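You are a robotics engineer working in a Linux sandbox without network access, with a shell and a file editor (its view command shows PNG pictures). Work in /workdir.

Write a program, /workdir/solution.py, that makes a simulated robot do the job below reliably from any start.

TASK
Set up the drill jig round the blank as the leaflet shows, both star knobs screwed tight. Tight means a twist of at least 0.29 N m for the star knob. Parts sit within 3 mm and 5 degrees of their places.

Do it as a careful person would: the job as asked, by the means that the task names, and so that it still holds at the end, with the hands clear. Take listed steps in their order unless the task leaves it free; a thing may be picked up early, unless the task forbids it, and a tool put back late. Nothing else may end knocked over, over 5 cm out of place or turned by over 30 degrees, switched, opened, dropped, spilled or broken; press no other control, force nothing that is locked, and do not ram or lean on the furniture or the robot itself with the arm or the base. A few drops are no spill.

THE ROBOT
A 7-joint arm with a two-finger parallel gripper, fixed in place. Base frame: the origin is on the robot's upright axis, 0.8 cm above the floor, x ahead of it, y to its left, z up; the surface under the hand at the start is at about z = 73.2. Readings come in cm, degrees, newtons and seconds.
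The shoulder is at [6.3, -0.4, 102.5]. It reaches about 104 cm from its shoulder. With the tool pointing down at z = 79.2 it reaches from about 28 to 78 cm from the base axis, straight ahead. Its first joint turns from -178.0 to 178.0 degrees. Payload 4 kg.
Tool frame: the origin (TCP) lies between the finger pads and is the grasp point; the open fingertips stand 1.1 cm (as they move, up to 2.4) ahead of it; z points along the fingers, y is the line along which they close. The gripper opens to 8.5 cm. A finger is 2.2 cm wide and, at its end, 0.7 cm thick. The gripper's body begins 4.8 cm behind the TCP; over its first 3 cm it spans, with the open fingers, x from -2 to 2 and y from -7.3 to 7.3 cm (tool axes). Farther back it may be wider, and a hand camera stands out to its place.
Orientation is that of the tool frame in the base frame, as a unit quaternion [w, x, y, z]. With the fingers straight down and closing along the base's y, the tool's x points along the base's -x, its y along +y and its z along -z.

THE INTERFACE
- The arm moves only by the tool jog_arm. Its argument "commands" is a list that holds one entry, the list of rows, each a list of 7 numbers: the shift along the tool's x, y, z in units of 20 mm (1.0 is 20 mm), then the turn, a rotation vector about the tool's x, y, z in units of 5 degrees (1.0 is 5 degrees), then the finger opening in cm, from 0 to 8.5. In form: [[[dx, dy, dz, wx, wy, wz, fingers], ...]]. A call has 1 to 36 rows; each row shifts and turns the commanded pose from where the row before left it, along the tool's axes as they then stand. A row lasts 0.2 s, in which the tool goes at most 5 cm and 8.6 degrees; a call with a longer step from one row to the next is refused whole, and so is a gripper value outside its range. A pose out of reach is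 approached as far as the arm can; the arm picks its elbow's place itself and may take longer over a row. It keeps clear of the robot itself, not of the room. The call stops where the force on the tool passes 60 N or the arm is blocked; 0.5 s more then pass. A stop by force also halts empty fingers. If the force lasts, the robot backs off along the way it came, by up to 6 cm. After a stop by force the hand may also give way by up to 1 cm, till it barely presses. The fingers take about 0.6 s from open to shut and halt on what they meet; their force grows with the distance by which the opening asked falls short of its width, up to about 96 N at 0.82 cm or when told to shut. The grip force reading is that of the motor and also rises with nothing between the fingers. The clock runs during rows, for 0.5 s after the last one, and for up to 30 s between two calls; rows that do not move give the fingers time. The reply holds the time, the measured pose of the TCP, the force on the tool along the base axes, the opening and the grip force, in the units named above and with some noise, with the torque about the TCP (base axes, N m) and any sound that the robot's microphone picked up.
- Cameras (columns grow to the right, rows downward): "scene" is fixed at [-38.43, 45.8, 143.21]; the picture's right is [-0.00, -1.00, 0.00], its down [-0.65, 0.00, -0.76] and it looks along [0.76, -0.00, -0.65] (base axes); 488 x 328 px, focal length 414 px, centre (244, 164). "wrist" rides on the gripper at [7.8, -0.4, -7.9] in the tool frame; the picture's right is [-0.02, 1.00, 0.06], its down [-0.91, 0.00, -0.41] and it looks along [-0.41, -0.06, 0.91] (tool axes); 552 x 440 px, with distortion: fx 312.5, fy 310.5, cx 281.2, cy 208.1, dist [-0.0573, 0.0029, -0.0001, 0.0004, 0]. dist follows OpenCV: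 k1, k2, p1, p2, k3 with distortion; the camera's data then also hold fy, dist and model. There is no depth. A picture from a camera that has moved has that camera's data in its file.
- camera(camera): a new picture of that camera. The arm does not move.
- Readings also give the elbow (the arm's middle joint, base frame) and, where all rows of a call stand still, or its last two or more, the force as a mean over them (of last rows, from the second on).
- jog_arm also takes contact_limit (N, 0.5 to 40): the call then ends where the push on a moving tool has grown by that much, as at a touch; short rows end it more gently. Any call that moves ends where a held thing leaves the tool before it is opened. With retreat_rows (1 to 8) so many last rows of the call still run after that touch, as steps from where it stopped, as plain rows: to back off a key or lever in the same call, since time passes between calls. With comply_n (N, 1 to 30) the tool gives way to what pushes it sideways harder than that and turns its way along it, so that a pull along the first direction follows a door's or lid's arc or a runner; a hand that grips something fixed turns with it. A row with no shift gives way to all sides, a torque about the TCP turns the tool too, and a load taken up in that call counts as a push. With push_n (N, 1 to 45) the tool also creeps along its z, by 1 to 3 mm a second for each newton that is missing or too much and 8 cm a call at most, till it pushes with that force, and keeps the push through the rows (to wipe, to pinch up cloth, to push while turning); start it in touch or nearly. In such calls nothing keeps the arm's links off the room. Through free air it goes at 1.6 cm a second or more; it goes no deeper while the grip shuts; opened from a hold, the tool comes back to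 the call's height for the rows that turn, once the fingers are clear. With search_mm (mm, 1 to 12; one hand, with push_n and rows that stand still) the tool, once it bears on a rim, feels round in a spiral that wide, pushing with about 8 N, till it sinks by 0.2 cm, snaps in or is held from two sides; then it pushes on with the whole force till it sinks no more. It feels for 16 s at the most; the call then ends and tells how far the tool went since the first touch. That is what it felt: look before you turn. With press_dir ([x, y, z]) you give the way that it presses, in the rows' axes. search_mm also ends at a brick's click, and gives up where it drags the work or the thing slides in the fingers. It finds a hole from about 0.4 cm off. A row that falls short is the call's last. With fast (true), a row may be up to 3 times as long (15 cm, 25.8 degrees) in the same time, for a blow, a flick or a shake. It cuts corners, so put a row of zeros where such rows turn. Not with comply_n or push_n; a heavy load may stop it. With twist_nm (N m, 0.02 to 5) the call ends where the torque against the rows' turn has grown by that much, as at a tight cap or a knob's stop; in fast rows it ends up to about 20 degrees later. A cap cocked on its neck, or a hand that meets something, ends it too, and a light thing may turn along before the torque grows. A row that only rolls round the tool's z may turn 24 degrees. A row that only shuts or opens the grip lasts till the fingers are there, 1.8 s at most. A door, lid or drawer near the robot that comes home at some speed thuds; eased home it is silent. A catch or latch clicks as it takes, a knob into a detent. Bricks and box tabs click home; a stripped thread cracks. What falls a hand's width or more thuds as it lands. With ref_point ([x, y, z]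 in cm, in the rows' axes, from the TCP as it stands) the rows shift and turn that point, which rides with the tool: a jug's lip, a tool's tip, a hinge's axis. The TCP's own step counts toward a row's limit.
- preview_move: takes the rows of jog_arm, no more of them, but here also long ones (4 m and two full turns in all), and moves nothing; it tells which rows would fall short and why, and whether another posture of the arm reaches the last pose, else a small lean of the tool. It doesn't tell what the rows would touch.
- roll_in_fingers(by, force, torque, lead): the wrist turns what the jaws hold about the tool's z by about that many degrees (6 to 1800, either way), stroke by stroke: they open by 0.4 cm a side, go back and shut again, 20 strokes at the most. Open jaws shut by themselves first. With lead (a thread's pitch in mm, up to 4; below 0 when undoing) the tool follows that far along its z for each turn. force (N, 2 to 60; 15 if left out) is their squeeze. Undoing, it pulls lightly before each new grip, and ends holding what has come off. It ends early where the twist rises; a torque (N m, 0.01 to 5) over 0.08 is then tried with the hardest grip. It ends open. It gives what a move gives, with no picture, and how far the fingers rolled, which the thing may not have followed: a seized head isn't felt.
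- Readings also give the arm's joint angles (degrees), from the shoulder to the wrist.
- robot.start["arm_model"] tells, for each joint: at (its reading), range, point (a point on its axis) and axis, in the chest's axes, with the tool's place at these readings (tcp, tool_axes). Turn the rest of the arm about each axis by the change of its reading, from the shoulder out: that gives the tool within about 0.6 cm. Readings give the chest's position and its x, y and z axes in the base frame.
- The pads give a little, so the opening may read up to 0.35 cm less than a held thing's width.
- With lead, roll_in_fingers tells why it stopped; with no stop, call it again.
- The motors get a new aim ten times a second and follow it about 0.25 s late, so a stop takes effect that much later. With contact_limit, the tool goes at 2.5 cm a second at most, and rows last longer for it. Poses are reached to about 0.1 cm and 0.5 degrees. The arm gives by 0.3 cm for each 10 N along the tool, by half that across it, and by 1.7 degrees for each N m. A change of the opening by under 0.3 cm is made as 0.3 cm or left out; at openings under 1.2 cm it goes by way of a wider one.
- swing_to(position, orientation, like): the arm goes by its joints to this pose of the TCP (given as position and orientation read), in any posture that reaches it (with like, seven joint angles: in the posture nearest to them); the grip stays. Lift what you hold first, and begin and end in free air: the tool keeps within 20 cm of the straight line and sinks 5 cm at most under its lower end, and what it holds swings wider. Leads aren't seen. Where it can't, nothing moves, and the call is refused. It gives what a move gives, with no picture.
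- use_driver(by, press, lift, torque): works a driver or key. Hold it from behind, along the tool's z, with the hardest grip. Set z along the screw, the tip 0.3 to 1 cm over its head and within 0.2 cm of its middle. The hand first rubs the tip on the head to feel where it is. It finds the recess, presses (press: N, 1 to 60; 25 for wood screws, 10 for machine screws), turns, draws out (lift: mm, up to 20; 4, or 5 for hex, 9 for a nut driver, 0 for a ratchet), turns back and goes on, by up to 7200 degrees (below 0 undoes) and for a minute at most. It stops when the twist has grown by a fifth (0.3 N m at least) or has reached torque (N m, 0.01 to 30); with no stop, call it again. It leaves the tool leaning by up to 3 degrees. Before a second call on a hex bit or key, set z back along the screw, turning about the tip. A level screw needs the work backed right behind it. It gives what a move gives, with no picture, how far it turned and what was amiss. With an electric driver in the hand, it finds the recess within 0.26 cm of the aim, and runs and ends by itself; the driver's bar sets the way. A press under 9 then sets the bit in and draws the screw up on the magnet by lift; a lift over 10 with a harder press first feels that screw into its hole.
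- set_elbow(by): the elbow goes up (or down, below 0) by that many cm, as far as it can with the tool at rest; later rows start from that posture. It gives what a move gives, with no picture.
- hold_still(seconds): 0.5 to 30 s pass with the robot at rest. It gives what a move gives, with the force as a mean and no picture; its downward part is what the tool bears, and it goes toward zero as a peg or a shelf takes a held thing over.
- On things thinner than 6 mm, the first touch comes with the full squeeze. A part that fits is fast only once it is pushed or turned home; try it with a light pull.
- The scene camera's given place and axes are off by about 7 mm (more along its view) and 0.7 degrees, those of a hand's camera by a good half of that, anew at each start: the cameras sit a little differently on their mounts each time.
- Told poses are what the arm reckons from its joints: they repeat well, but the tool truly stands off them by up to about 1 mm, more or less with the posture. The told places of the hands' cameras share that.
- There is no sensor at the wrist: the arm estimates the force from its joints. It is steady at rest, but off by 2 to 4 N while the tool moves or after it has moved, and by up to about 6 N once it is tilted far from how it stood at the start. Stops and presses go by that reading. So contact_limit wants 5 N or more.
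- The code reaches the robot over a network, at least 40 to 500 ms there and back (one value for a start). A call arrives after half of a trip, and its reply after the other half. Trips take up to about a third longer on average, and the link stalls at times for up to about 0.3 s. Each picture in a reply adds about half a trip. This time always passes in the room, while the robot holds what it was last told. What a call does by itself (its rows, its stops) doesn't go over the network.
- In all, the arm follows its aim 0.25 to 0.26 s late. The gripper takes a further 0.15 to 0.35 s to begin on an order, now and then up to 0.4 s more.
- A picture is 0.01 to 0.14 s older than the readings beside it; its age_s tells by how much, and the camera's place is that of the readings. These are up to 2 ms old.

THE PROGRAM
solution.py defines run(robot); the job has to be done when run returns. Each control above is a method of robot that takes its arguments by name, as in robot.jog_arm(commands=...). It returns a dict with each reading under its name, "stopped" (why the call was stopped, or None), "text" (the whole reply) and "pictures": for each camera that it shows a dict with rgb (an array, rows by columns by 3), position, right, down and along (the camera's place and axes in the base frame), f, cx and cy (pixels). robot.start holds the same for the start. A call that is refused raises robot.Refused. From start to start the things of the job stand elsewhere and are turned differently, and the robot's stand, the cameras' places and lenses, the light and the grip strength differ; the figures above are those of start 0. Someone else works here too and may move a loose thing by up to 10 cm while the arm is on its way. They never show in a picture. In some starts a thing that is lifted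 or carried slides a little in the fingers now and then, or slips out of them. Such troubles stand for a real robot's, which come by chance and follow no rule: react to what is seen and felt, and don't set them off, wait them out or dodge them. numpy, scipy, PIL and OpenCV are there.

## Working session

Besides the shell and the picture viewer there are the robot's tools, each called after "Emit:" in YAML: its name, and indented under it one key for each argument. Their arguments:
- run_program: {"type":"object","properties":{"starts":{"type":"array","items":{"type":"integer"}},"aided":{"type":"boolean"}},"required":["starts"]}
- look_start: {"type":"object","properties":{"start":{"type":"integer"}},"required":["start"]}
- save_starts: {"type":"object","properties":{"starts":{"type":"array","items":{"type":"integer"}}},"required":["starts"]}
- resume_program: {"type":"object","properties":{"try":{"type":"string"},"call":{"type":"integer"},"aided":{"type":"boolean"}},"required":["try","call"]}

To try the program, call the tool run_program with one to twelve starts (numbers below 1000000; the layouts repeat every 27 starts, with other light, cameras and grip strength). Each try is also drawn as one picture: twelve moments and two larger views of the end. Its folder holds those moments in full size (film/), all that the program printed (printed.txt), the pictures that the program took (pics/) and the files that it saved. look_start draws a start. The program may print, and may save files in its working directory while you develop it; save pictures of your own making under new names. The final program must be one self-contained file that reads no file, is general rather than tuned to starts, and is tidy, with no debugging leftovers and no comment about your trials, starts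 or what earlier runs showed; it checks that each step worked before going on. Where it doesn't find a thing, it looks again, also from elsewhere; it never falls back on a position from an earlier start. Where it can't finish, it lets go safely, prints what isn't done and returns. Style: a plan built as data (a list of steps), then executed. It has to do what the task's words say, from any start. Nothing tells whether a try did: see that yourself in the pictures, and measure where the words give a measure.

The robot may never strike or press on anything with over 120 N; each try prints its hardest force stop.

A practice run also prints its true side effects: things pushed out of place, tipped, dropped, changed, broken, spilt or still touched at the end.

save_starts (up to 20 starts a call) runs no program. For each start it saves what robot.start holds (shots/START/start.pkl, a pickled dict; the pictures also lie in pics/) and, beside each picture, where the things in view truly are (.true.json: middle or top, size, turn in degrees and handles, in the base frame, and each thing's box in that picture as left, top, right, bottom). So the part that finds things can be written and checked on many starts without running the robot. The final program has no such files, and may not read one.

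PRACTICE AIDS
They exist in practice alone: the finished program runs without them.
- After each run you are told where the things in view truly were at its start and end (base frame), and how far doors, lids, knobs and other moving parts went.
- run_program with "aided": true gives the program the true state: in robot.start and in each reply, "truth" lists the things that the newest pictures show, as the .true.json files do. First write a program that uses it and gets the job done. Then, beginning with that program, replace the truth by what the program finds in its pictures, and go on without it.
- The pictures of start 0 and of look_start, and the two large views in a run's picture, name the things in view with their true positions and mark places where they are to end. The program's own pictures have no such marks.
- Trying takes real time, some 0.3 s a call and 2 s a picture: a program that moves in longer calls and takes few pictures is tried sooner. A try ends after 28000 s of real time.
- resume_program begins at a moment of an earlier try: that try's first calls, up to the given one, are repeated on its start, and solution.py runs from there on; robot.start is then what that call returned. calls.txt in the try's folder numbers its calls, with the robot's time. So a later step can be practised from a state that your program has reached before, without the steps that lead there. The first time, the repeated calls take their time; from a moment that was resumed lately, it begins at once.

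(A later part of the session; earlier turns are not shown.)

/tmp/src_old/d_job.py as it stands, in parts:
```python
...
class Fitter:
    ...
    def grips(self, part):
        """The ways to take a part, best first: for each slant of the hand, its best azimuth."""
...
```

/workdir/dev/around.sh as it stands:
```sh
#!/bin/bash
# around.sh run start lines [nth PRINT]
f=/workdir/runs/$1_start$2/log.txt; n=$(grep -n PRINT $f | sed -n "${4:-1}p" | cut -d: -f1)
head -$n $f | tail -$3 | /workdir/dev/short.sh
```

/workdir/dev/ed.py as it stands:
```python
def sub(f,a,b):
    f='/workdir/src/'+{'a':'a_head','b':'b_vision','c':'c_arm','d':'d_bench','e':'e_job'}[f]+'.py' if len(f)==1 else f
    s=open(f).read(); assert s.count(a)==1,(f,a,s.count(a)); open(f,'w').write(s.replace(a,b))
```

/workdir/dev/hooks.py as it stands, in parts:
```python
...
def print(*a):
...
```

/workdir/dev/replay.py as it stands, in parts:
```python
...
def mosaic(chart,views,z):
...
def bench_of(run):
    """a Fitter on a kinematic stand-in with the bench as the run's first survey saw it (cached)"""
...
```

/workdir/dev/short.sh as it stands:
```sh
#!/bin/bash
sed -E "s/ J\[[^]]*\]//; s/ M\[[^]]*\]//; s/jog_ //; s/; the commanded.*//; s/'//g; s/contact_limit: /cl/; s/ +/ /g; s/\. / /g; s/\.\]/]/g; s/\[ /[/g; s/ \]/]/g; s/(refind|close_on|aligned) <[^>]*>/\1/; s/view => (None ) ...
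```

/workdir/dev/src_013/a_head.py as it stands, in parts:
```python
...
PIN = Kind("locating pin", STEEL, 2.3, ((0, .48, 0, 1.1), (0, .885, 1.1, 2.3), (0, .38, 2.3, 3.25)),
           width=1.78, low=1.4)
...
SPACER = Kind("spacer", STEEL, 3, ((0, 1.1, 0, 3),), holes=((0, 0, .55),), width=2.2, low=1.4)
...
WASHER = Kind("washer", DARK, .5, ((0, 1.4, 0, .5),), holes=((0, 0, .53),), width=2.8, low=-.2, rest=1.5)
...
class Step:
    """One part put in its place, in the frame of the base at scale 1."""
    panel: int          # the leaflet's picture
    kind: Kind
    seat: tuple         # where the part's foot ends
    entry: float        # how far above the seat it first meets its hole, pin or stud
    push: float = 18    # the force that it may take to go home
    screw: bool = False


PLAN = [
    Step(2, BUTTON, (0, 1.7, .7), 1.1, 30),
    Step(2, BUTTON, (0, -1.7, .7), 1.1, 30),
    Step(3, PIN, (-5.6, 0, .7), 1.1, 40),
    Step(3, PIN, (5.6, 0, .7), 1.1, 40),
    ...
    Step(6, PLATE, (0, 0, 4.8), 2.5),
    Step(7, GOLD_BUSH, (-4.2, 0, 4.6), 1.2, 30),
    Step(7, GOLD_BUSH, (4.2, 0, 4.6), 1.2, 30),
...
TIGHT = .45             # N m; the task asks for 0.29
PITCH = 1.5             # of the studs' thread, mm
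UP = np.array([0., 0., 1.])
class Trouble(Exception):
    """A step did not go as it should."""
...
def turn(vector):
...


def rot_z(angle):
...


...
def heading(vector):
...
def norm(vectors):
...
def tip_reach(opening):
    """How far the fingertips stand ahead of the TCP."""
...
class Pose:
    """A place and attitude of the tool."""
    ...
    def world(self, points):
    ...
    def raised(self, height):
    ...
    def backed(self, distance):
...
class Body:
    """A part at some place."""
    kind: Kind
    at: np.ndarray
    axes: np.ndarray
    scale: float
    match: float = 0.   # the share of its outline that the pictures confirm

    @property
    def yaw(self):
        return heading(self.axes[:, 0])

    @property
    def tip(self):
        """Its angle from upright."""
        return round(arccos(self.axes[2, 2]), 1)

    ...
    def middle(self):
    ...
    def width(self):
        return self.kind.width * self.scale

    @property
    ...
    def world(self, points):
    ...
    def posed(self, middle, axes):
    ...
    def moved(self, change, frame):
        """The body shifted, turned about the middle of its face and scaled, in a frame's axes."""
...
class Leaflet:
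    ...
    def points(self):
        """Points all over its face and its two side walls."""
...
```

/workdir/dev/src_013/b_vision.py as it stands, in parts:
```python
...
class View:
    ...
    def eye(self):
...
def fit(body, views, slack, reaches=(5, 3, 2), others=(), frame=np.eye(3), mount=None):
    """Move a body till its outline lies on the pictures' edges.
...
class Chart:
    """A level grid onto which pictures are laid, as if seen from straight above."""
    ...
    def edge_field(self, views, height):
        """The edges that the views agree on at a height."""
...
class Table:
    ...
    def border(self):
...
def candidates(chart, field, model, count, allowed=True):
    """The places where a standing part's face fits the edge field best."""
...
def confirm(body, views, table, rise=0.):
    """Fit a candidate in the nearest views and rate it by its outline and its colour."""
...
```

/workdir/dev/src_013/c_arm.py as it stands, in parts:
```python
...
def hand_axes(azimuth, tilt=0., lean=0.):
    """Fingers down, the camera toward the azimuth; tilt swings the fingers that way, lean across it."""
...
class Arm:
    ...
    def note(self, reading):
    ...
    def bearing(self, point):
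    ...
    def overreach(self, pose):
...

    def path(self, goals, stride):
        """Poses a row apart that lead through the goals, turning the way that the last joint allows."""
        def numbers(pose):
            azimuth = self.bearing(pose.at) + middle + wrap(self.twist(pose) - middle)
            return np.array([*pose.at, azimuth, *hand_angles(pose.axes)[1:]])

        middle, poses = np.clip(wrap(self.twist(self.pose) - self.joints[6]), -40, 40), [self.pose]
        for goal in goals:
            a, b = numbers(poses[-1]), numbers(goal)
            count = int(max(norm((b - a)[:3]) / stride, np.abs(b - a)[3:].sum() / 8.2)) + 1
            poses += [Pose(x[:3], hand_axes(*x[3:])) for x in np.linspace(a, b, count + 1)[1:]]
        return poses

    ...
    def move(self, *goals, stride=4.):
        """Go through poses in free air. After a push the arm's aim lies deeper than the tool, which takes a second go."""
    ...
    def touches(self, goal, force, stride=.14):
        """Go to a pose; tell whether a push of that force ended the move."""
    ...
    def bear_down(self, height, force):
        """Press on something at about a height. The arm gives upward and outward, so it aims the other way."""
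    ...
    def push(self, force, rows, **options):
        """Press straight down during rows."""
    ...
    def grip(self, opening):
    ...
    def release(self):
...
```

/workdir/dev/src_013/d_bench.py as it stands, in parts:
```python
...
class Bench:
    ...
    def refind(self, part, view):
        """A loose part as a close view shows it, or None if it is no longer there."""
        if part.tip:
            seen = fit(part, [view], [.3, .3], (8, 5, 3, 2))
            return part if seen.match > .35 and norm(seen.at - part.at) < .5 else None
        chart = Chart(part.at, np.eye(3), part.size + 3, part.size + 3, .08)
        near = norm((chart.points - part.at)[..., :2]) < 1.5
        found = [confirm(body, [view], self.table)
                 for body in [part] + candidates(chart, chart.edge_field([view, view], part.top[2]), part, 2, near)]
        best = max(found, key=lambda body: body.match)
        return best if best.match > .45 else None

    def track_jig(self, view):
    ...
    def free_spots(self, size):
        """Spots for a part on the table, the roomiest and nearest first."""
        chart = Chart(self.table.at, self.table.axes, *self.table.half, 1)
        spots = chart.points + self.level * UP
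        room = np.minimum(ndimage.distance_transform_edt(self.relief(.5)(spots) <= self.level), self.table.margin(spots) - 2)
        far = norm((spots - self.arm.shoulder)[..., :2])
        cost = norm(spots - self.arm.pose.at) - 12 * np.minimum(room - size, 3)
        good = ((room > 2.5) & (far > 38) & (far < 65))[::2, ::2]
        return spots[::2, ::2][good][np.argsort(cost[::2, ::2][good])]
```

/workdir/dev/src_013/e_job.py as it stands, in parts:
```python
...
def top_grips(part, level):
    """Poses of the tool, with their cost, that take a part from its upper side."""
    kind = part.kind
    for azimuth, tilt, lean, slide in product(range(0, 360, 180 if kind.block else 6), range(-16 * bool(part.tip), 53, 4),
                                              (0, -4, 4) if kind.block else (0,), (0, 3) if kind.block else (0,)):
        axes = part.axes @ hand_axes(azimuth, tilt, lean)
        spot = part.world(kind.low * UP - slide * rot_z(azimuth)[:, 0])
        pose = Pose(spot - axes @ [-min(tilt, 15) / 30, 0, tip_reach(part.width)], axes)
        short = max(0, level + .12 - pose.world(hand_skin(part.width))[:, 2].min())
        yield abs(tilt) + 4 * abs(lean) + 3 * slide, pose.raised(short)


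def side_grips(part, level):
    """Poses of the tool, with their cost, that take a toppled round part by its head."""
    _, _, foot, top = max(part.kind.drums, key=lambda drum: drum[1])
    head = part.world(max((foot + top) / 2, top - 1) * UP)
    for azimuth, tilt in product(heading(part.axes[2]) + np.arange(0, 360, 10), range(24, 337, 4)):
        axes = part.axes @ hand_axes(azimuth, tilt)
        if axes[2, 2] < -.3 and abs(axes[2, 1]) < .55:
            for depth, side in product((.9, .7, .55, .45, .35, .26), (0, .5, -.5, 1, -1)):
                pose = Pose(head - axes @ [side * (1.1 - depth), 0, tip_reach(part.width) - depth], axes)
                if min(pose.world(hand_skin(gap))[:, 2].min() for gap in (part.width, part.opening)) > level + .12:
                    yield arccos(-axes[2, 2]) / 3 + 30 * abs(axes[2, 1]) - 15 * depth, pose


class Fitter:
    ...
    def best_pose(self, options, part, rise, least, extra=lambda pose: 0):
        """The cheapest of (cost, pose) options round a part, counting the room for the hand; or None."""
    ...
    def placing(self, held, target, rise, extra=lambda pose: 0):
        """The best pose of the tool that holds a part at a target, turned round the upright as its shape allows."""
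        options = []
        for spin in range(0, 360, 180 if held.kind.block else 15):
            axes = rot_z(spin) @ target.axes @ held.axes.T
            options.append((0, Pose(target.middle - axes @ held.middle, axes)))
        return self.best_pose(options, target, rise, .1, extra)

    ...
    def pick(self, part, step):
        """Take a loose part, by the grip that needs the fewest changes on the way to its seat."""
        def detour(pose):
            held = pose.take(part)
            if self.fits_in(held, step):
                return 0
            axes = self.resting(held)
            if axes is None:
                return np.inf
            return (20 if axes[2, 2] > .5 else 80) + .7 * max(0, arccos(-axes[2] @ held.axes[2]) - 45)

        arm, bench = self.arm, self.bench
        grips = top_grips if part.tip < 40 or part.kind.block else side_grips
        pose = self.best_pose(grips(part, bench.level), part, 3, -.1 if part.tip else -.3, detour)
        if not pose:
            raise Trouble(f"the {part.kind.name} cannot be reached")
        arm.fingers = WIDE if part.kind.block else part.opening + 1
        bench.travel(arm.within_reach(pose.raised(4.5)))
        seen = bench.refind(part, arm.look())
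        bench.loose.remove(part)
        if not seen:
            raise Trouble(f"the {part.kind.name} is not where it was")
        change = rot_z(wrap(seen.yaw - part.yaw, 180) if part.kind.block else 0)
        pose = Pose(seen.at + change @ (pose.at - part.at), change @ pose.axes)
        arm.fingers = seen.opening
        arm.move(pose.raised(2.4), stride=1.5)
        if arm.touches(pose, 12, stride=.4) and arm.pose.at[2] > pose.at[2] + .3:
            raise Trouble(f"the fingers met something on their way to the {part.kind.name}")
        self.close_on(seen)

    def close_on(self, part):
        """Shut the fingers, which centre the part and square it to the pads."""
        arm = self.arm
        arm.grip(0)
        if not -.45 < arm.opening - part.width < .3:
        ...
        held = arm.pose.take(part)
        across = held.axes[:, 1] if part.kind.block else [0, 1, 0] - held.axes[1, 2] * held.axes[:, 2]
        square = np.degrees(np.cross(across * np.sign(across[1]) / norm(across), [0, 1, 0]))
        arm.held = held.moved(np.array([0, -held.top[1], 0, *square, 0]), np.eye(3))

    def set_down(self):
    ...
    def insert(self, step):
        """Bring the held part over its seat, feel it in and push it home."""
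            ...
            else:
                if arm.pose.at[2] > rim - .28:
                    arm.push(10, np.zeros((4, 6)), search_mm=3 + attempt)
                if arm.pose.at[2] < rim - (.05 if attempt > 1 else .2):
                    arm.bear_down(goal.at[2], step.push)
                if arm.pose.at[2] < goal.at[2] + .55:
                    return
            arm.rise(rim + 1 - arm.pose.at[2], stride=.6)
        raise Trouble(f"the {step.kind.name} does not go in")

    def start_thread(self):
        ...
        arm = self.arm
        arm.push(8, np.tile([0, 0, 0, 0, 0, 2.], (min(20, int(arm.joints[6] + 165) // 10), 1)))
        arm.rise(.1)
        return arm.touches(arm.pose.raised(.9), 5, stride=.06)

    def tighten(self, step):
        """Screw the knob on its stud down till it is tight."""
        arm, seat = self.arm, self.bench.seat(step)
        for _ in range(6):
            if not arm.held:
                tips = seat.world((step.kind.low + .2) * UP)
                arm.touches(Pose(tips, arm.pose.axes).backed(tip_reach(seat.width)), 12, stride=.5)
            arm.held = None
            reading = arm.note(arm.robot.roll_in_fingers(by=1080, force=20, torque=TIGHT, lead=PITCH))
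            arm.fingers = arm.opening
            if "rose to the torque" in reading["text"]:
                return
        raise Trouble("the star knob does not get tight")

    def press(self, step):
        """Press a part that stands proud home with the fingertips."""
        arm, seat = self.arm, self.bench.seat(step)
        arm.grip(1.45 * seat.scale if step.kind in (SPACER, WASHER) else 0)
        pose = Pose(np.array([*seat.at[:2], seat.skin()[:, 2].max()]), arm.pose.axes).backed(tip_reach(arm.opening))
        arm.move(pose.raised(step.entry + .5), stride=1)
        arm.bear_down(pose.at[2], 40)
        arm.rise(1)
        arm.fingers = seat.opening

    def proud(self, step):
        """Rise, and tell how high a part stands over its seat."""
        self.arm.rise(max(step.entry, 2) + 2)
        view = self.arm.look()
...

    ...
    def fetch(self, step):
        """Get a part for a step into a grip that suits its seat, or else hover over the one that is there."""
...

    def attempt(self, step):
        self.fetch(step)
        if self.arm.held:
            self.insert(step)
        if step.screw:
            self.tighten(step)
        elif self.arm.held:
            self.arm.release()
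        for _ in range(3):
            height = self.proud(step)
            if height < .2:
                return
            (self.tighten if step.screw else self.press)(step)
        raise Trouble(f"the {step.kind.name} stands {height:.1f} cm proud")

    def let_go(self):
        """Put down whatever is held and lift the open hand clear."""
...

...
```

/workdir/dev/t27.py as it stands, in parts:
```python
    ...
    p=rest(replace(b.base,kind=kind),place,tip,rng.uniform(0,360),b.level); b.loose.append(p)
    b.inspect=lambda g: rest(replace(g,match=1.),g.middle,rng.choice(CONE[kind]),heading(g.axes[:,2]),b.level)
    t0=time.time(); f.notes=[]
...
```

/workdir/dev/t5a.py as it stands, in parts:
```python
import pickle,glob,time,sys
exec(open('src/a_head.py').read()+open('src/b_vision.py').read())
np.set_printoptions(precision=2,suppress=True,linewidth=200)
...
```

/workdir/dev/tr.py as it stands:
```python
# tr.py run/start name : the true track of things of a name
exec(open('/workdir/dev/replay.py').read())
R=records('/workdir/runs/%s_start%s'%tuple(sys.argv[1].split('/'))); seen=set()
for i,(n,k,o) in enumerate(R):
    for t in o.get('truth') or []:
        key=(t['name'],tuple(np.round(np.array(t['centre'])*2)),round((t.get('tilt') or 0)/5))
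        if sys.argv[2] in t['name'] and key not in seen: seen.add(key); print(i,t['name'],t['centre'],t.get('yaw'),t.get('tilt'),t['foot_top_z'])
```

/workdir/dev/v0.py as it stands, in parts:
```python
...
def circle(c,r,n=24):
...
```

View /tmp/b.png

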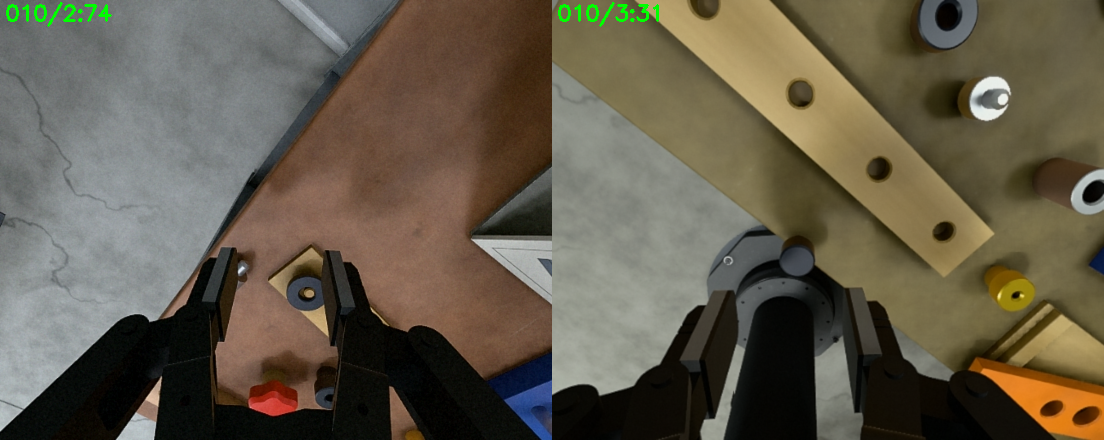

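```bash
cd /workdir && grep " pic" runs/013_start23/log.txt | tail -3; cat > /tmp/x.py <<'EOF'
import sys; sys.argv=['x']
exec(open('/workdir/dev/replay.py').read()); exec(open('/workdir/dev/fake.py').read().split('\n',2)[2])
ims=[]
for run,pt in (('013/23',[42.5,26.6,75]),('013/22',None)):
    r,f,V,chart=bench_of(run); b=f.bench; lf=b.leaflet
    show=Chart(lf.at-12*lf.axes[:,0],lf.axes,24,44,.1); im=mosaic(show,V,b.level+.5); c=lambda p:tuple((((p-show.points[0,0])@show.axes)[:2]/show.cell).round().astype(int).tolist())
    for p in b.table.border(): cv2.circle(im,c(p),2,(255,255,0),-1)
    for p in b.free_spots(2): cv2.circle(im,c(p),2,(0,255,0),-1)
    for rr in (38,65,70):
        for a in range(0,360): cv2.circle(im,c(f.arm.shoulder+rr*rot_z(a)[:,0]),1,(255,255,255),-1)
    if pt: cv2.circle(im,c(np.array(pt)),10,(0,0,255),2)
    ims.append(im)
cv2.imwrite('/tmp/a.png',np.hstack(ims))
EOF
python3 /tmp/x.py
```

```text
    175 pic 73
    178 pic 74
    180 pic 75
```

View /tmp/a.png

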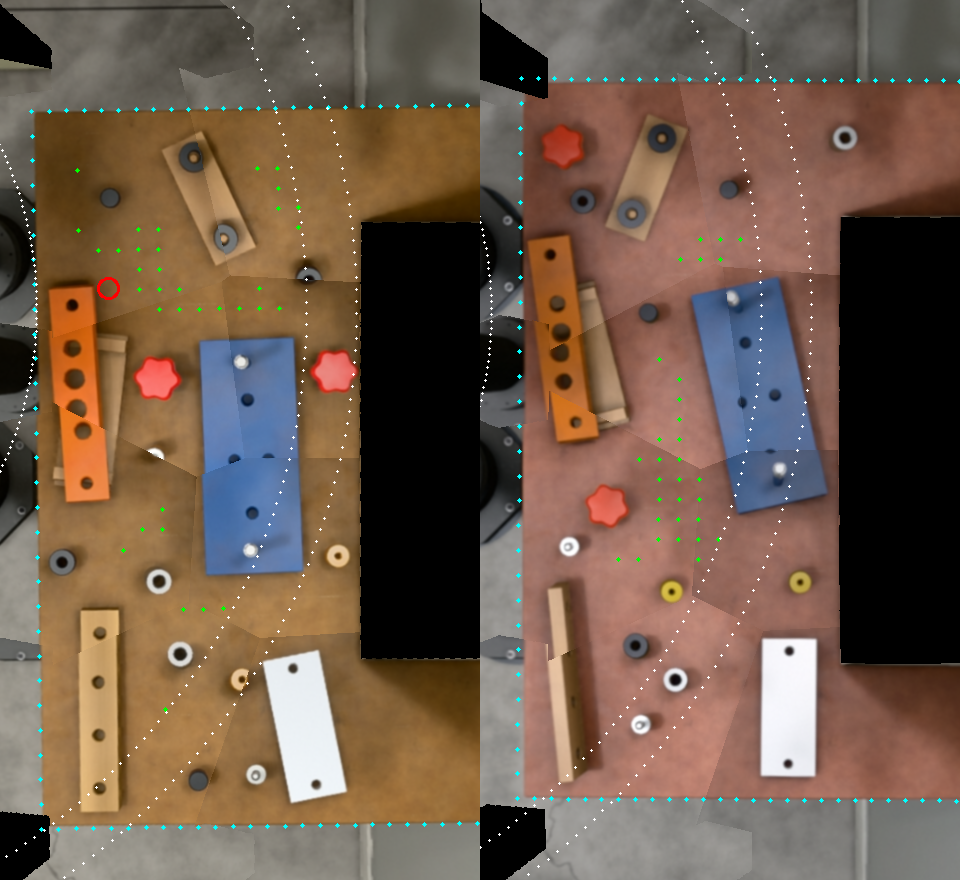

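```bash
cd /workdir && dev/around.sh 013 16 9 1 | grep -v " pic"; echo; n=$(grep -n "PRINT" runs/013_start22/log.txt | head -1 | cut -d: -f1); m=$(grep -n "attempt #3" runs/013_start22/log.txt | head -1 | cut -d: -f1); sed -n "$((n-3)),${m}p" runs/013_start22/log.txt | dev/short.sh | grep -vE "^ <|^ [0-9]+ pic| g8.5 ->|set_ n1|survey" | cut -c1-150
```

```text
attempt #1:button
pick <button [52.85 48.28 73.7] y46.4 t0.0 m0.93> #1:button
 44 t102 n9 g4.1 -> <[52.87 48.31 82.18] [28.38 -0.05 0.25]> F[2 1 0] op4.08/0 
 refind <button [52.86 48.26 73.7] y0.0 t0.0 m0.90> ERR [-0.04 -0.14 -0] tilt 0 yaw 168.0
 46 t104 n2 g3.1 -> <[52.79 48.26 79.8] [28.38 -0.08 -0.33]> F[1 1 1] op3.09/0 
 47 t106 n6 g3.1 {cl12} -> <[52.86 48.26 77.55] [28.38 -0.08 0.14]> F[1 2 1] op3.09/0 
 48 t108 n1 g0.0 -> <[52.86 48.27 77.58] [28.38 -0.08 0.14]> F[1 2 1] op0.00/32 
PRINT Picture 2 of the leaflet: the fingers missed the button.

 close_on => None <pin [-0.08 0 3.85] y35.7 t180.0 m0.68>
```

```bash
cd /workdir && python3 dev/tr.py 013/16 "rest button" | head -12; n=$(grep -n "PRINT" runs/013_start22/log.txt | head -1 | cut -d: -f1); m=$(grep -n "attempt #4" runs/013_start22/log.txt | head -1 | cut -d: -f1); sed -n "$((n-3)),${m}p" runs/013_start22/log.txt | dev/short.sh | grep -vE "^ <|^ [0-9]+ pic| g8.5 ->|set_ n1|survey" | cut -c1-150
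```

```text
0 rest button [30.6, 54.2, 74.9] 130.0 0 [73.7, 76.1]
0 rest button [52.9, 48.4, 74.9] 168.0 0 [73.7, 76.1]
36 rest button [38.6, 56.2, 77.8] 167.0 1 [76.6, 79.0]
37 rest button [38.6, 56.2, 77.7] 167.0 1 [76.5, 78.9]
39 rest button [38.6, 56.2, 75.7] 167.0 1 [74.5, 76.9]
40 rest button [38.6, 56.3, 75.6] 167.0 1 [74.5, 76.8]
46 rest button [59.8, 47.3, 74.7] 81.0 90 [73.8, 75.6]
78 rest button [59.8, 47.2, 74.6] 97.0 90 [73.7, 75.6]
79 rest button [50.3, 43.0, 75.9] 150.0 1 [74.7, 77.1]
80 rest button [50.3, 43.0, 74.9] 150.0 1 [73.7, 76.1]
89 rest button [40.7, 59.0, 77.9] 171.0 0 [76.7, 79.1]
90 rest button [40.8, 58.9, 77.9] 171.0 0 [76.7, 79.0]
 close_on => None <pin [-0.08 0 3.85] y35.7 t180.0 m0.68>
insert #3:pin
 77 t166 n28 g0.0 -> <[30.91 61.99 78.81] [95.68 0.4 -0.1]> F[1 0 0] op0.00/70 topped in row 16: the held thing left the tool
PRINT Picture 3 of the leaflet: the pin left the fingers.
let_go
 78 t167 n1 g1.1 -> <[30.92 61.95 78.83] [95.59 0.32 -0.18]> F[1 -0 1] op1.08/0 
 79 t169 n7 g1.1 -> <[30.94 61.97 91.86] [95.59 0.4 -0.1]> F[1 -0 -0] op1.08/0 
 inspect <pin [27.64 65.96 74.81] y-162.8 t91.4 m0.65> => <pin [27.62 66.04 74.73] y16.9 t89.8 m0.66> ERR [-0.5 -0.14 1.23] tilt 90 yaw -73.0
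attempt #3:pin
pick <pin [27.62 66.04 74.73] y16.9 t89.8 m0.66> #3:pin
 103 t244 n23 g4.0 -> <[28.55 66.32 81.17] [16.57 1.98 0.06]> F[1 0 0] op4.04/0 
 refind <pin [27.62 66.04 74.73] y16.9 t89.8 m0.66> ERR [-0.5 -0.14 1.23] tilt 90 yaw -73.0
 105 t246 n2 g3.0 -> <[28.67 66.31 78.97] [16.58 2.38 -0.35]> F[2 1 1] op3.04/0 
 106 t248 n6 g3.0 {cl12} -> <[28.61 66.41 76.65] [16.56 2.25 0.37]> F[1 -0 1] op3.04/0 
 107 t249 n1 g0.0 -> <[28.61 66.4 76.65] [16.56 2.25 0.37]> F[1 -0 2] op1.76/87 
 close_on => None <pin [-1.13 0 1.88] y169.9 t87.9 m0.66>
set_down
 108 t252 n12 g0.0 -> <[32.79 54.18 77.69] [-44.81 2.09 -0.25]> F[1 -0 -1] op1.76/87 
 109 t256 n14 g0.0 {cl6} -> <[32.87 54.22 76.66] [-44.66 2.15 -0.11]> F[1 0 -0] op1.76/86 as was asked
 110 t257 n1 g2.9 -> <[32.88 54.22 76.66] [-44.66 2.15 -0.11]> F[2 1 -0] op2.88/0 
 111 t259 n5 g2.9 -> <[32.79 54.23 80.69] [-44.66 2.15 -0.11]> F[2 -1 -0] op2.88/0 
 inspect <pin [32 54.96 74.73] y-135.0 t90.0 m0.66> => <pin [32.1 54.92 74.86] y131.6 t93.4 m0.68> ERR [-0.3 0.32 1.36] tilt 90 yaw -134.0
pick <pin [32.1 54.92 74.86] y131.6 t93.4 m0.68> #3:pin
 119 t276 n13 g4.0 -> <[33.99 53.06 80.86] [134.6 49.59 0.38]> F[-1 -0 1] op4.04/0 
 refind <pin [32.1 54.92 74.86] y131.6 t93.4 m0.68> ERR [-0.3 0.32 1.36] tilt 90 yaw -134.0
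 121 t278 n2 g3.0 -> <[34.07 52.95 78.82] [134.57 49.21 -0.31]> F[-1 -0 1] op3.04/0 
 122 t280 n7 g3.0 {cl12} -> <[34.09 52.98 76.29] [134.86 49.51 -0.18]> F[0 0 0] op3.04/0 
 123 t281 n1 g0.0 -> <[34.1 53 76.41] [134.72 49.49 -0.12]> F[1 0 1] op1.72/87 
 close_on => None <pin [0.62 -0 3.11] y179.9 t136.1 m0.68>
set_down
PRINT Picture 3 of the leaflet: there is no free spot for the pin.
let_go
set_down
set_down
 124 t284 n1 g2.8 -> <[34.06 52.96 76.41] [134.72 49.49 -0.12]> F[1 -0 1] op2.76/0 
 125 t286 n8 g2.8 -> <[33.99 53 91.89] [134.95 49.37 -0.27]> F[-1 -2 -1] op2.80/0 
 inspect <pin [32.22 54.89 74.76] y-35.9 t86.2 m0.63> => <pin [32.06 54.89 74.87] y131.1 t93.4 m0.67> ERR [-0.36 0.37 1.37] tilt 90 yaw -135.0
attempt #3:pin
pick <pin [32.06 54.89 74.87] y131.1 t93.4 m0.67> #3:pin
 151 t365 n13 g4.0 -> <[33.92 52.93 80.91] [134.4 49.87 -0.5]> F[-0 -1 1] op4.12/0 
 refind <pin [32.06 54.89 74.87] y131.1 t93.4 m0.67> ERR [-0.36 0.37 1.37] tilt 90 yaw -135.0
 153 t367 n2 g3.0 -> <[33.99 52.84 78.85] [133.66 49.13 -0.06]> F[-2 -1 1] op3.08/0 
 154 t369 n7 g3.0 {cl12} -> <[33.96 52.91 76.4] [133.49 49.64 0.1]> F[-2 -1 1] op3.12/0 
 155 t370 n1 g0.0 -> <[33.94 52.9 76.39] [133.27 49.58 0.32]> F[-2 -1 1] op1.76/86 
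 close_on => None <pin [0.61 -0 3.07] y179.5 t136.2 m0.67>
set_down
PRINT Picture 3 of the leaflet: there is no free spot for the pin.
let_go
set_down
set_down
 156 t372 n1 g2.9 -> <[33.94 52.9 76.39] [133.27 49.58 0.32]> F[-2 -1 1] op2.88/0 
 157 t374 n8 g2.9 -> <[33.91 52.92 91.8] [133.3 49.49 0.25]> F[-1 -1 -0] op2.88/0 
 inspect <pin [32.17 54.89 74.68] y-35.8 t87.5 m0.63> => <pin [32.03 54.87 74.83] y131.7 t92.4 m0.64> ERR [-0.38 0.37 1.33] tilt 90 yaw -135.0
 inspect <pin [12.11 53.09 73.76] y51.5 t8.7 m0.60> => <pin [10.39 50.56 75.56] y-125.9 t113.5 m0.24> ERR [-10.01 -9.3 1.76] tilt 0 yaw -10.0
attempt #3:pin
pick <pin [32.03 54.87 74.83] y131.7 t92.4 m0.64> #3:pin
 190 t470 n15 g4.0 -> <[33.88 52.96 81] [134.26 48.74 0.6]> F[0 0 1] op4.08/0 
 refind <pin [32.03 54.87 74.83] y131.7 t92.4 m0.64> ERR [-0.38 0.37 1.33] tilt 90 yaw -135.0
 192 t471 n2 g3.0 -> <[34.02 52.85 78.92] [134.4 48.06 0.24]> F[-2 -1 -0] op3.08/0 
 193 t473 n6 g3.0 {cl12} -> <[33.94 52.97 76.58] [135.01 48.21 -0.5]> F[-1 -1 0] op3.08/0 
 194 t475 n1 g0.0 -> <[33.93 52.99 76.65] [134.96 48.61 -0.33]> F[-1 -0 1] op1.72/87 
 close_on => None <pin [0.4 -0 3.21] y-179.9 t136.2 m0.64>
set_down
 195 t482 n36 g0.0 -> <[59.32 35.31 77.5] [-44.67 -43.85 0.14]> F[-2 -1 1] op1.72/86 
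 196 t486 n14 g0.0 {cl6} -> <[59.37 35.34 76.52] [-44.36 -44.02 0.34]> F[-1 -1 0] op1.72/86 as was asked
 197 t488 n1 g2.8 -> <[59.37 35.34 76.52] [-44.34 -43.92 0.39]> F[-1 -1 -0] op2.80/0 
 198 t489 n5 g2.8 -> <[59.35 35.27 80.55] [-44.34 -43.85 0.28]> F[-0 0 0] op2.76/0 
pick <pin [57.91 36.68 73.86] y135.0 t0.0 m0.64> #3:pin
 199 t494 n20 g4.0 -> <[57.92 36.71 82.1] [32.88 0.03 0.11]> F[1 -1 1] op4.08/0 
 refind <pin [57.9 36.91 73.86] y135.0 t0.0 m0.58> ERR [0.1 0.11 -0.04] tilt 0 yaw 90.0
 201 t495 n2 g3.0 -> <[57.92 36.87 80.11] [32.88 -0 0]> F[2 0 -0] op3.08/0 
 202 t497 n7 g3.0 {cl12} -> <[57.87 36.94 77.67] [32.88 -0 0]> F[1 0 2] op3.08/0 
 203 t499 n1 g0.0 -> <[57.88 36.95 77.67] [32.88 -0.43 -0.23]> F[2 1 1] op1.76/87 
 close_on => None <pin [0.02 -0 3.81] y-102.1 t179.6 m0.58>
insert #3:pin
 204 t504 n20 g0.0 -> <[44.12 55.17 80.43] [108.23 -0.28 -0.2]> F[2 0 -1] op1.76/87 
 see_held <pin [-0.07 -0 3.81] y-102.1 t179.6 m0.57><pin [44.16 55.09 76.62] y-149.7 t0.3 m0.57>ERR [0.06 -0.02 0.02] tilt 0 yaw 166.0
 track_<base [46.84 50.63 73.87] y120.3 t0.0 m0.96> ERR [0.04 0.03 0.07] tilt 0 yaw 120.0
 206 t505 n1 g0.0 -> <[43.95 55.4 80.21] [108.23 -0.44 -0.18]> F[2 0 0] op1.76/86 
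 207 t508 n14 g0.0 {cl8} -> <[43.99 55.44 79.23] [108.14 -0.37 -0.27]> F[2 0 0] op1.76/87 as was asked
 208 t517 n4 g0.0 {push_n: 10, search_mm: 3} -> <[44.2 55.55 79.06] [108.97 -0.27 0.37]> F[4 1 -0] op1.76/87 ank and bears again, or is held from two 
 209 t523 n32 g0.0 {cl40} -> <[44.13 55.67 78.54] [108.8 -0.23 0.12]> F[1 0 -0] op1.76/87 as was asked
 210 t524 n1 g2.9 -> <[44.17 55.53 78.53] [108.81 -0.49 0.49]> F[1 0 -2] op2.92/0 
 211 t525 n3 g2.9 -> <[44.19 55.49 82.46] [108.81 -0.59 0.43]> F[1 0 -2] op2.92/0 
 track_<base [46.94 50.68 73.87] y120.0 t0.0 m0.84> ERR [0.04 -0.02 0.07] tilt 0 yaw 120.0
 proud #3:pin => 0.15 ERR [0.09 -0.15 -0.15] tilt 7 yaw 167.0
attempt #4:blank
```

```bash
cd /workdir && cat > dev/t32.py <<'EOF'
# per insert: depths under the rim after each pushing call (L lower, S search, B bear down), and sideways drift
import re,sys,glob,numpy as np
run=sys.argv[1]; want=[int(x) for x in sys.argv[2].split(',')]
for d in sorted(glob.glob('/workdir/runs/%s_start*'%run)):
    out=[]; step=None
    for l in open(d+'/log.txt'):
        m=re.match(r'(\w+) ?(#(\d+))?',l)
        if m: step=int(m[3]) if m[1]=='insert' else None; rim=None; nxt=False; out+=['|%d'%step] if step in want else []
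        if step not in want: continue
        if 'track_jig' in l: nxt=True
        m=re.search(r'-> <\[([^\]]*)\]',l)
        if not m: continue
        p=np.array(m[1].split(),float)
        if nxt: rim=p-[0,0,.8]; nxt=False
        elif rim is not None and '{' in l:
            t='S' if 'search' in l else 'L' if "limit': 8" in l else 'B'; dr=np.hypot(*(p-rim)[:2])
            out.append('%s%.2f%s'%(t,rim[2]-p[2],'(%.1f)'%dr if dr>.22 else ''))
    print(d.split('start')[1],' '.join(out))
EOF
python3 dev/t32.py 013 0,1,2,3,4; python3 dev/t32.py 013 5,6,7,12,13;  python3 dev/t32.py 013 8,9,10,11
```

```text
11 |0 L1.11 B1.12 |1 L0.98 B1.10 |2 L0.26 S0.64 B1.22 |3 L0.24 S0.39(0.3) B1.13(0.2) |4 L0.47 B1.12
13 |0 L1.18 B1.20 |1 L1.12 B1.12 |2 L0.27 B1.05 |3 L0.25 S0.68 B1.12 |4 L1.02 B1.03
14 |0 L0.99 B0.99 |1 L0.96 B0.98 |2 L0.18 S0.51 B1.03 |3 L0.20 S0.47 B1.05 |4 L0.82 B0.83
16 |0 L1.00 B1.10 |1 L1.05 B1.08 |2 L0.63 B1.17 |3 L0.43 B1.10 |4 L0.90 B0.95
18 |0 L1.12 B1.28 |1 L1.13 B1.35 |2 L0.43 B1.57 |3 L0.12 S0.86 B1.38 |4 L0.92 B0.95
22 |0 L1.05 B1.07 |1 L1.10 B1.13 |2 L0.25 S0.35(0.4) B1.11(0.3) |3 |3 L0.18 S0.35(0.3) B0.87(0.3) |4 L-0.05 S0.68 B0.69
23 |0 L1.12 B1.15
24 |0 L0.99 B1.04 |1 L0.99 B1.00 |2 L0.21 S0.64 B1.09 |3 L0.22 S0.52(0.4) B1.09(0.4) |4 L0.82 B0.90
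26 |0 L1.12 B1.13 |1 L0.96 B0.99 |2 L0.22 S0.77 B1.10 |3 L0.17 S1.01 B1.08 |4 L0.86 B0.95
4 |0 L1.13 B1.49 |1 |1 L0.17 S1.15(0.2) B1.42 |2 L0.26 B1.43 |3 L0.16 S0.67 B1.37 |4 L-0.47 S0.22(0.4) B0.49(0.3) L-0.49 S0.49 B0.49(0.2) L-0.24(0.2) S0.46 B0.46 L0.04 S0.59 B0.63 |4 L0.53 B0.58 |4 L0.51 B0.54 |4 L-0.19 S0.55(0.3) B0.56(0.3)
5 |0 L1.03 B1.11 |1 L1.11 B1.13 |2 L0.43 B1.17 |3 L0.53 B1.45 |4 L0.93 B0.95
8 |0 L1.10 B1.11 |1 L1.17 B1.17 |2 L0.25 S0.57 B1.17 |3 L0.25 S0.55(0.3) B1.16(0.2) |4 L-0.14 S0.89(0.3) B0.94(0.3)
11 |5 L1.10 B5.72 |6 L1.14 B5.79 |7 L1.37 B2.70 |12 L1.13 B1.28 |13 L1.40 B1.40
13 |5 L1.34 B5.64 |6 L1.15 B5.54 |7 L1.13 B2.57 |12 L1.13 B1.13 |13 L1.06 B1.45
14 |5 L1.11 B5.28 |6 L1.41 B5.39 |7 L1.14 B2.38 |12 L1.30 B1.33 |13 L1.13 B1.13
16 |5 L1.08 B5.60 |6 L1.18 B5.65 |7 L1.28 B2.59 |12 L1.34 B1.43 |13 L1.16 B1.33
18 |5 L1.13 B5.88 |6 L1.18 B5.95 |7 L1.05 B2.59 |12 L1.31 B1.44 |13 L1.14 B1.38
22 |5 L1.15 B5.43 |6 L1.10 B5.37 |7 L1.37 B2.54 |12 L1.24 B1.26 |13 L1.18 B1.27
23 
24 |5 L1.14 B5.33 |6 L1.17 B5.34 |7 L1.41 B2.52 |12 L1.16 B1.30 |13 L1.36 B1.40
26 |5 L1.09 B5.41 |6 L1.16 B5.42 |7 L1.15 B2.42 |12 L1.18 B1.18 |13 L1.25 B1.26
4 |5 L1.20 B6.34 |6 L1.16 B5.97 |7 L1.14 B2.67 |12 L1.08(0.3) B1.32(0.3) |13 L1.03 B1.31
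5 |5 L1.30 B5.61 |6 L0.96 B5.44 |7 L1.30 B2.57 |12 L1.28 B1.28 |13 L1.18 B1.37
8 |5 L1.13 B5.89 |6 L1.33 B5.96 |7 L1.38 B2.80
11 |8 L1.18 B1.23 |9 L1.16 B1.23 |10 L1.12 B1.22 |11 L1.28 B1.32
13 |8 L1.27 B1.27 |9 L1.18 B1.19 |10 L1.26 B1.27 |11 L1.16 B1.25
14 |8 L1.10 B1.13 |9 L1.14 B1.17 |10 L1.13 B1.14 |11 L1.11 B1.11
16 |8 L1.13 B1.17 |9 L1.12 B1.21 |10 L1.17 B1.17 |11 L1.32 B1.34
18 |8 L1.18 B1.54 |9 L0.11 S1.27 B1.27 |10 L1.09 B1.47 |11 L1.09 B1.48
22 |8 L1.10 B1.13 |9 L1.18 B1.21 |10 L1.17 B1.20 |11 |11 L1.15 B1.16
23 
24 |8 L1.18 B1.18 |9 L1.20 B1.21 |10 L1.14 B1.14 |11 L1.16 B1.17
26 |8 L1.07 B1.19 |9 L1.17 B1.19 |10 L1.14 B1.15 |11 L1.13 B1.14
4 |8 L1.11 B1.52 |9 L1.12 B1.61 |10 L1.16 B1.56 |11 |11 L1.32 B1.74
5 |8 L1.07 B1.25 |9 L1.15 B1.22 |10 L1.13 B1.20 |11 L1.14 B1.15
8 |8 L1.07 B1.29
```

```bash
cd /workdir && cat > /tmp/e.py <<'EOF'
exec(open('dev/ed.py').read())
sub('a','''    push: float = 18    # the force that it may take to go home
    screw: bool = False
''','''    press_fit: bool = False
    screw: bool = False
''')
s=open('src/a_head.py').read()
s=s.replace(", 1.1, 30),",", 1.1),").replace(", 1.2, 30),",", 1.2),").replace(", 1.1, 40),",", 1.1, press_fit=True),")
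open('src/a_head.py','w').write(s)
sub('a','''    match: float = 0.   # the share of its outline that the pictures confirm
''','''    match: float = 0.       # the share of its outline that the pictures confirm
    endwise: bool = False   # whether the fingers take it by its two ends
''')
sub('a','''        return self.kind.width * self.scale
''','''        return (self.kind.drums[-1][-1] if self.endwise else self.kind.width) * self.scale
''')
sub('c','''    def path(self, goals, stride):''','''    def plumb(self, point, ahead):
        """The pose with a point so far ahead of the TCP, the hand turned as now and as upright as the reach allows."""
        level, upright = rot_z(self.bearing(point))[:, 1], hand_axes(heading(self.pose.axes[:, 0]))
        poses = [Pose(point, turn(-tilt * level) @ upright).backed(ahead) for tilt in np.arange(0, 20, .5)]
        return next((pose for pose in poses if self.overreach(pose) < .2), poses[-1])

    def path(self, goals, stride):''')
sub('d','''        found = [confirm(body, [view], self.table)
                 for body in [part] + candidates(chart, chart.edge_field([view, view], part.top[2]), part, 2, near)]
        best = max(found, key=lambda body: body.match)
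        return best if best.match > .45 else None
''','''        found = [fit(body, [view], [.5, .5, 0, 0, 0, 3 * bool(part.kind.block or part.kind.lobes)], (4, 3, 2, 2))
                 for body in [part] + candidates(chart, chart.edge_field([view, view], part.top[2]), part, 2, near)]
        found = [body if norm(body.at - part.at) < .4 else confirm(body, [view], self.table) for body in found]
        best = max(found, key=lambda body: body.match)
        return best if best.match > .45 else None
''')
sub('d','''        cost = norm(spots - self.arm.pose.at) - 12 * np.minimum(room - size, 3)
        good = ((room > 2.5) & (far > 38) & (far < 65))[::2, ::2]
        return spots[::2, ::2][good][np.argsort(cost[::2, ::2][good])]
''','''        cost = norm(spots - self.arm.pose.at) - 12 * np.minimum(room - size, 3) + 5 * (far - 63).clip(0)
        good = (room > 1.9) & (far > 36) & (far < 73) & (np.indices(far.shape).sum(0) % 2 == 0)
        return spots[good][np.argsort(cost[good])]
''')
sub('e','''    """Poses of the tool, with their cost, that take a toppled round part by its head."""
    _, _, foot, top = max(part.kind.drums, key=lambda drum: drum[1])
    head = part.world(max((foot + top) / 2, top - 1) * UP)
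    for azimuth, tilt in product(heading(part.axes[2]) + np.arange(0, 360, 10), range(24, 337, 4)):
        axes = part.axes @ hand_axes(azimuth, tilt)
        if axes''','''    """Poses of the tool, with their cost, that take a toppled round part by its head or by its two ends."""
    if part.endwise:
        spot = part.at + part.width / 2 * part.axes[:, 2]
        ways = [hand_axes(heading(part.axes[:, 2]) + side, tilt) for side, tilt in product((-90, 90), range(-48, 61, 4))]
    else:
        _, _, foot, top = max(part.kind.drums, key=lambda drum: drum[1])
        spot = part.world(max((foot + top) / 2, top - 1) * UP)
        ways = [part.axes @ hand_axes(heading(part.axes[2]) + azimuth, tilt)
                for azimuth, tilt in product(range(0, 360, 10), range(24, 337, 4))]
    for axes in ways:
        if axes''')
sub('e','pose = Pose(head - axes','pose = Pose(spot - axes')
sub('e','range(0, 360, 180 if held.kind.block else 15)','range(0, 360, 180 if held.kind.block else 12)')
sub('e','''        if not pose:
            raise Trouble(f"the {part.kind.name} cannot be reached")
''','''        if not pose and 50 < part.tip < 130 and not part.kind.block:
            part.endwise = True
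            pose = self.best_pose(grips(part, bench.level), part, 3, -.3, detour)
        if not pose:
            raise Trouble(f"the {part.kind.name} cannot be reached")
''')
sub('e','''        across = held.axes[:, 1] if part.kind.block else [0, 1, 0] - held.axes[1, 2] * held.axes[:, 2]
        square = np.degrees(np.cross(across * np.sign(across[1]) / norm(across), [0, 1, 0]))
        arm.held = held.moved(np.array([0, -held.top[1], 0, *square, 0]), np.eye(3))
''','''        _, breadth, axis = held.axes.T
        across = breadth if part.kind.block else axis if part.endwise else [0, 1, 0] - axis[1] * axis
        square = np.degrees(np.cross(across * np.sign(across[1]) / norm(across), [0, 1, 0]))
        arm.held = held.posed(held.middle * [1, 0, 1], turn(square) @ held.axes)
''')
sub('e','''                if arm.pose.at[2] > rim - .28:
                    arm.push(10, np.zeros((4, 6)), search_mm=3 + attempt)
                if arm.pose.at[2] < rim - (.05 if attempt > 1 else .2):
                    arm.bear_down(goal.at[2], step.push)
                if arm.pose.at[2] < goal.at[2] + .55:
                    return
''','''                if step.press_fit:
                    arm.bear_down(rim - .5, 14)
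                if arm.pose.at[2] > rim - .28:
                    arm.push(10, np.zeros((4, 6)), search_mm=3 + attempt)
                if arm.pose.at[2] < rim - (.05 if attempt > 1 else .2):
                    arm.bear_down(goal.at[2], 14 + 4 * attempt)
                if arm.pose.at[2] < (rim - .3 if step.press_fit else goal.at[2] + .55):
                    return
''')
sub('e','''        arm.push(8, np.tile([0, 0, 0, 0, 0, 2.], (min(20, int(arm.joints[6] + 165) // 10), 1)))
''','''        rows = np.tile([0, 0, 0, 0, 0, min(2, (arm.joints[6] + 165) / 40)], (8, 1))
        arm.push(8, rows, ref_point=arm.held.middle.tolist())
''')
s=open('src/e_job.py').read()
a=s.index('    def tighten(self, step):'); b=s.index('    def proud(self, step):')
s=s[:a]+'''    def tighten(self, step):
        """Screw the knob on its stud down till it is tight."""
        arm, seat = self.arm, self.bench.seat(step)
        star, ahead = seat.top, tip_reach(seat.width) - 1.15 * seat.scale
        for _ in range(6):
            arm.touches(arm.plumb(star, ahead), 12, stride=.5)
            reading = arm.note(arm.robot.roll_in_fingers(by=1080, force=20, torque=TIGHT, lead=PITCH))
            arm.fingers, star[:2] = arm.opening, arm.pose.world(ahead * UP)[:2]
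            if "rose to the torque" in reading["text"]:
                return
        raise Trouble("the star knob does not get tight")

    def press(self, step):
        """Press a part home with the fingertips flat on its face; tell how high it then stands over its seat."""
        arm, seat = self.arm, self.bench.seat(step)
        opening = 1.45 * seat.scale if step.kind in (PIN, SPACER, WASHER) else 0
        pose = arm.plumb(seat.top, tip_reach(opening))
        arm.move(pose.raised(step.entry + .5), stride=1)
        arm.grip(opening)
        for force in (25, 40):
            arm.bear_down(pose.at[2], force)
            height = arm.pose.at[2] - pose.at[2]
            arm.move(pose.raised(max(height, 0) + .5), stride=1)
        arm.grip(seat.opening)
        return height

'''+s[b:]
a=s.index('    def attempt(self, step):'); b=s.index('    def let_go(self):')
s=s[:a]+'''    def attempt(self, step):
        """Put a part in, and check its height by sight or, where that leaves a doubt, by touch."""
        self.fetch(step)
        if self.arm.held:
            self.insert(step)
            self.arm.release()
        for again in range(3):
            if step.screw:
                self.tighten(step)
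            height = self.press(step) if step.press_fit or (again and not step.screw) else self.proud(step)
            if -.3 < height < .2:
                return
        raise Trouble(f"the {step.kind.name} is {height:+.1f} cm off its height")

'''+s[b:]
open('src/e_job.py','w').write(s)
EOF
python3 /tmp/e.py; cat dev/common.py | head -20; cat dev/par.sh; cat dev/x2.py
```

```text
import pickle,glob,time,sys,os,json
exec(''.join(open(f).read() for f in sorted(glob.glob('/workdir/src/*.py'))))
np.set_printoptions(precision=2,suppress=True,linewidth=200)
def load5(d):
    L=pickle.load(open(d+'/log.pkl','rb')); st=L[0][1]
    m=Mount(st,st['pictures']['wrist']); b=spot_base(View(st['pictures']['scene']),Chart([6,0],np.eye(3),100,100,.3),75.8)
    V=[View(o['pictures']['wrist'],m,r['opening']) for t,o,r in L[1:7]]
    S=[(v,outline_base(v,b.top)) for v in V]
    base=calibrate(m,[s for s in S if s[1]])
    V=[View(o['pictures']['wrist'],m,r['opening']) for t,o,r in L[1:7]]
    V2=[View(o['pictures']['wrist'],m,r['opening']) for t,o,r in L[7:15]]
    T={}
    for t,o,r in L:
        for th in o.get('truth',[]):
            T[(th['name'],round(th['centre'][0]),round(th['centre'][1]))]=th
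    TT=[]
    for th in T.values():
        if not any(u['name']==th['name'] and np.hypot(*(np.array(u['centre'])-th['centre'])[:2])<1 for u in TT): TT.append(th)
    return L,m,base,V,V2,TT
NAME={'rest button':BUTTON,'locating pin':PIN,'aluminium blank':BLANK,'spacer':SPACER,'bush plate':PLATE,'gold drill bush':GOLD_BUSH,'black drill bush':BLACK_BUSH,'thick washer':WASHER,'star knob':KNOB,'jig base':BASE}
#!/bin/bash
# par.sh script "args1" "args2" [v]: two halves at once, joined in /tmp/a.png
export OMP_NUM_THREADS=1 OPENBLAS_NUM_THREADS=1; python3 $1 /tmp/b1.png $2 & python3 $1 /tmp/b2.png $3; wait
python3 -c "
import cv2,numpy as np
a,b=cv2.imread('/tmp/b1.png'),cv2.imread('/tmp/b2.png'); ax=0 if '$4' else 1; n=max(a.shape[1-ax],b.shape[1-ax])
a,b=[np.pad(i,[(0,(n-i.shape[k])*(k!=ax)) for k in (0,1)]+[(0,0)]) for i in (a,b)]; cv2.imwrite('/tmp/a.png',np.concatenate([a,b],ax))"
def _drops(robot, wild):
    rng = np.random.default_rng(_which(robot)); f = Fitter(robot); arm, b = f.arm, f.bench
    b.find_jig(); b.survey(); fallen = []
    steps = [s for s in PLAN if not s.kind.block]; rng.shuffle(steps)
    for i, step in enumerate(steps[:11]):
        try:
            parts = [p for p in b.loose if p.kind is step.kind]
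            if not parts: continue
            f.pick(parts[0], step)
            spots, room = b.room[:, :3], b.room[:, 3].copy()
            for c in fallen: room = np.minimum(room, norm((spots - c)[:, :2]) - 2)
            ok = np.abs(norm((spots - arm.shoulder)[:, :2]) - 58) < 12
            ok &= ((spots - b.leaflet.at) @ b.leaflet.axes[:, 0] < -6) | (np.abs((spots - b.leaflet.at) @ b.leaflet.axes[:, 1]) > 31)
            spot = spots[np.argmax(np.where(ok, room + rng.uniform(0, 1.5, len(room)), -9))]
            h, tilt = (1, 4.3, 8)[i % 3], rng.uniform(0, 15)
            if wild:
                h, tilt = rng.uniform(4.3, 8), rng.uniform(25, 50)
                if i % 4 == 0: spot = b.base.world([rng.uniform(-4, 4), rng.uniform(-3, 3), 0]); h = 8; tilt = 25
            axes = hand_axes(arm.bearing(spot) + rng.uniform(-40, 40), tilt)
            pose = Pose(spot + h * UP - axes @ arm.held.at, axes); d = rot_z(rng.uniform(0, 360))[:, 0]
            b.carry(Pose(pose.at - 2 * d, axes)); arm.held = None; arm.fingers = arm.opening + 1.5
            arm.move(Pose(pose.at + 2 * d, axes), stride=1.01); arm.move(arm.pose.raised(8)); robot.hold_still(seconds=3)
            b.view_from(spot, 26, arm.bearing(spot), 20)
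            T = [t for t in _LOG['truth'] if t['name'].split()[-1] == step.kind.name.split()[-1] and t['name'][0] in step.kind.name[0] + 't']
            T = [t for t in T if all(norm((p.at - t['centre'])[:2]) > 1 for p in b.loose) and all(norm(c - t['centre']) > .5 for c in fallen)]
            t = min(T, key=lambda t: norm(spot - t['centre'])) if T else None
            _log('DROP', step.kind.name, 'h%.1f t%.0f' % (h, tilt), t and 'went %.1f tilt %s z %.1f' % (norm((spot - t['centre'])[:2]), t['tilt'], t['centre'][2] - b.level))
            if t: fallen.append(np.array(t['centre']))
        except Trouble as e:
            print(e); arm.held = None; f.let_go()
    _log('FINAL SURVEY', robot._n); b.survey(); _log('CLOSE', robot._n)
    for c in fallen:
        for side, tilt in ((-50, 5), (0, 30), (50, 5)):
            try: b.view_from(c, 22, heading(b.leaflet.axes[:, 0]) + side, tilt)
            except Trouble as e: print(e)
def _skip(robot):
    f = Fitter(robot); arm, b = f.arm, f.bench
    b.find_jig(); b.survey()
    for step in PLAN:
        for k in range(2):
            try: f.attempt(step); break
            except Trouble as e:
                print(e); f.let_go()
                if not k: b.survey()
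        b.done.append(step)
    if _which(robot) in (4, 6):
        for torque in (.7, 1., 1.5):
            arm.grip(6.5); seat = b.seat(PLAN[-1]); arm.move(f.grip_pose(seat, arm.bearing(seat.at) - seat.yaw), stride=1, contact_limit=10)
            r = arm.note(robot.roll_in_fingers(by=90, force=20, torque=torque, lead=PITCH)); arm.fingers = 6.5; _log('TORQUE', torque, r['text'])
            arm.move(arm.pose.raised(4)); b.track_jig(arm.look())
    f.let_go()
def _run(robot):
    n = _which(robot)
    if n in (0, 1, 9, 12): _drops(robot, False)
    elif n in (13, 17, 18, 19): _drops(robot, True)
    else: _skip(robot)
```

```bash
cd /workdir && export OMP_NUM_THREADS=1 OPENBLAS_NUM_THREADS=1; sed -i 's/rest(replace(g,match=1.)/rest(replace(g,match=1.,endwise=False)/' dev/t27.py; (timeout 560 python3 dev/t27.py 1 42 > /tmp/o1.txt 2>&1 &  timeout 560 python3 dev/t27.py 2 42 > /tmp/o2.txt 2>&1; wait); cat /tmp/o1.txt /tmp/o2.txt | wc -l; cat /tmp/o1.txt /tmp/o2.txt | grep -E "TROUBLE|Error|line" | cut -c1-230
```

```text
84
18 washer tip 90 r70 dir-145 gap2.1 pick h2.0 p9.0 CRAMP16,t92,STAGE-lying r66 d-112 g4.5,t92,STAGE-lying r65 d-113 g5.6,t92,STAGE-lying r65 d-113 g5.6,t92,STAGE-lying r65 d-113 g5.6,t92,STAGE-lying r65 d-113 g5.6,t92,STAGE-lying 
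```

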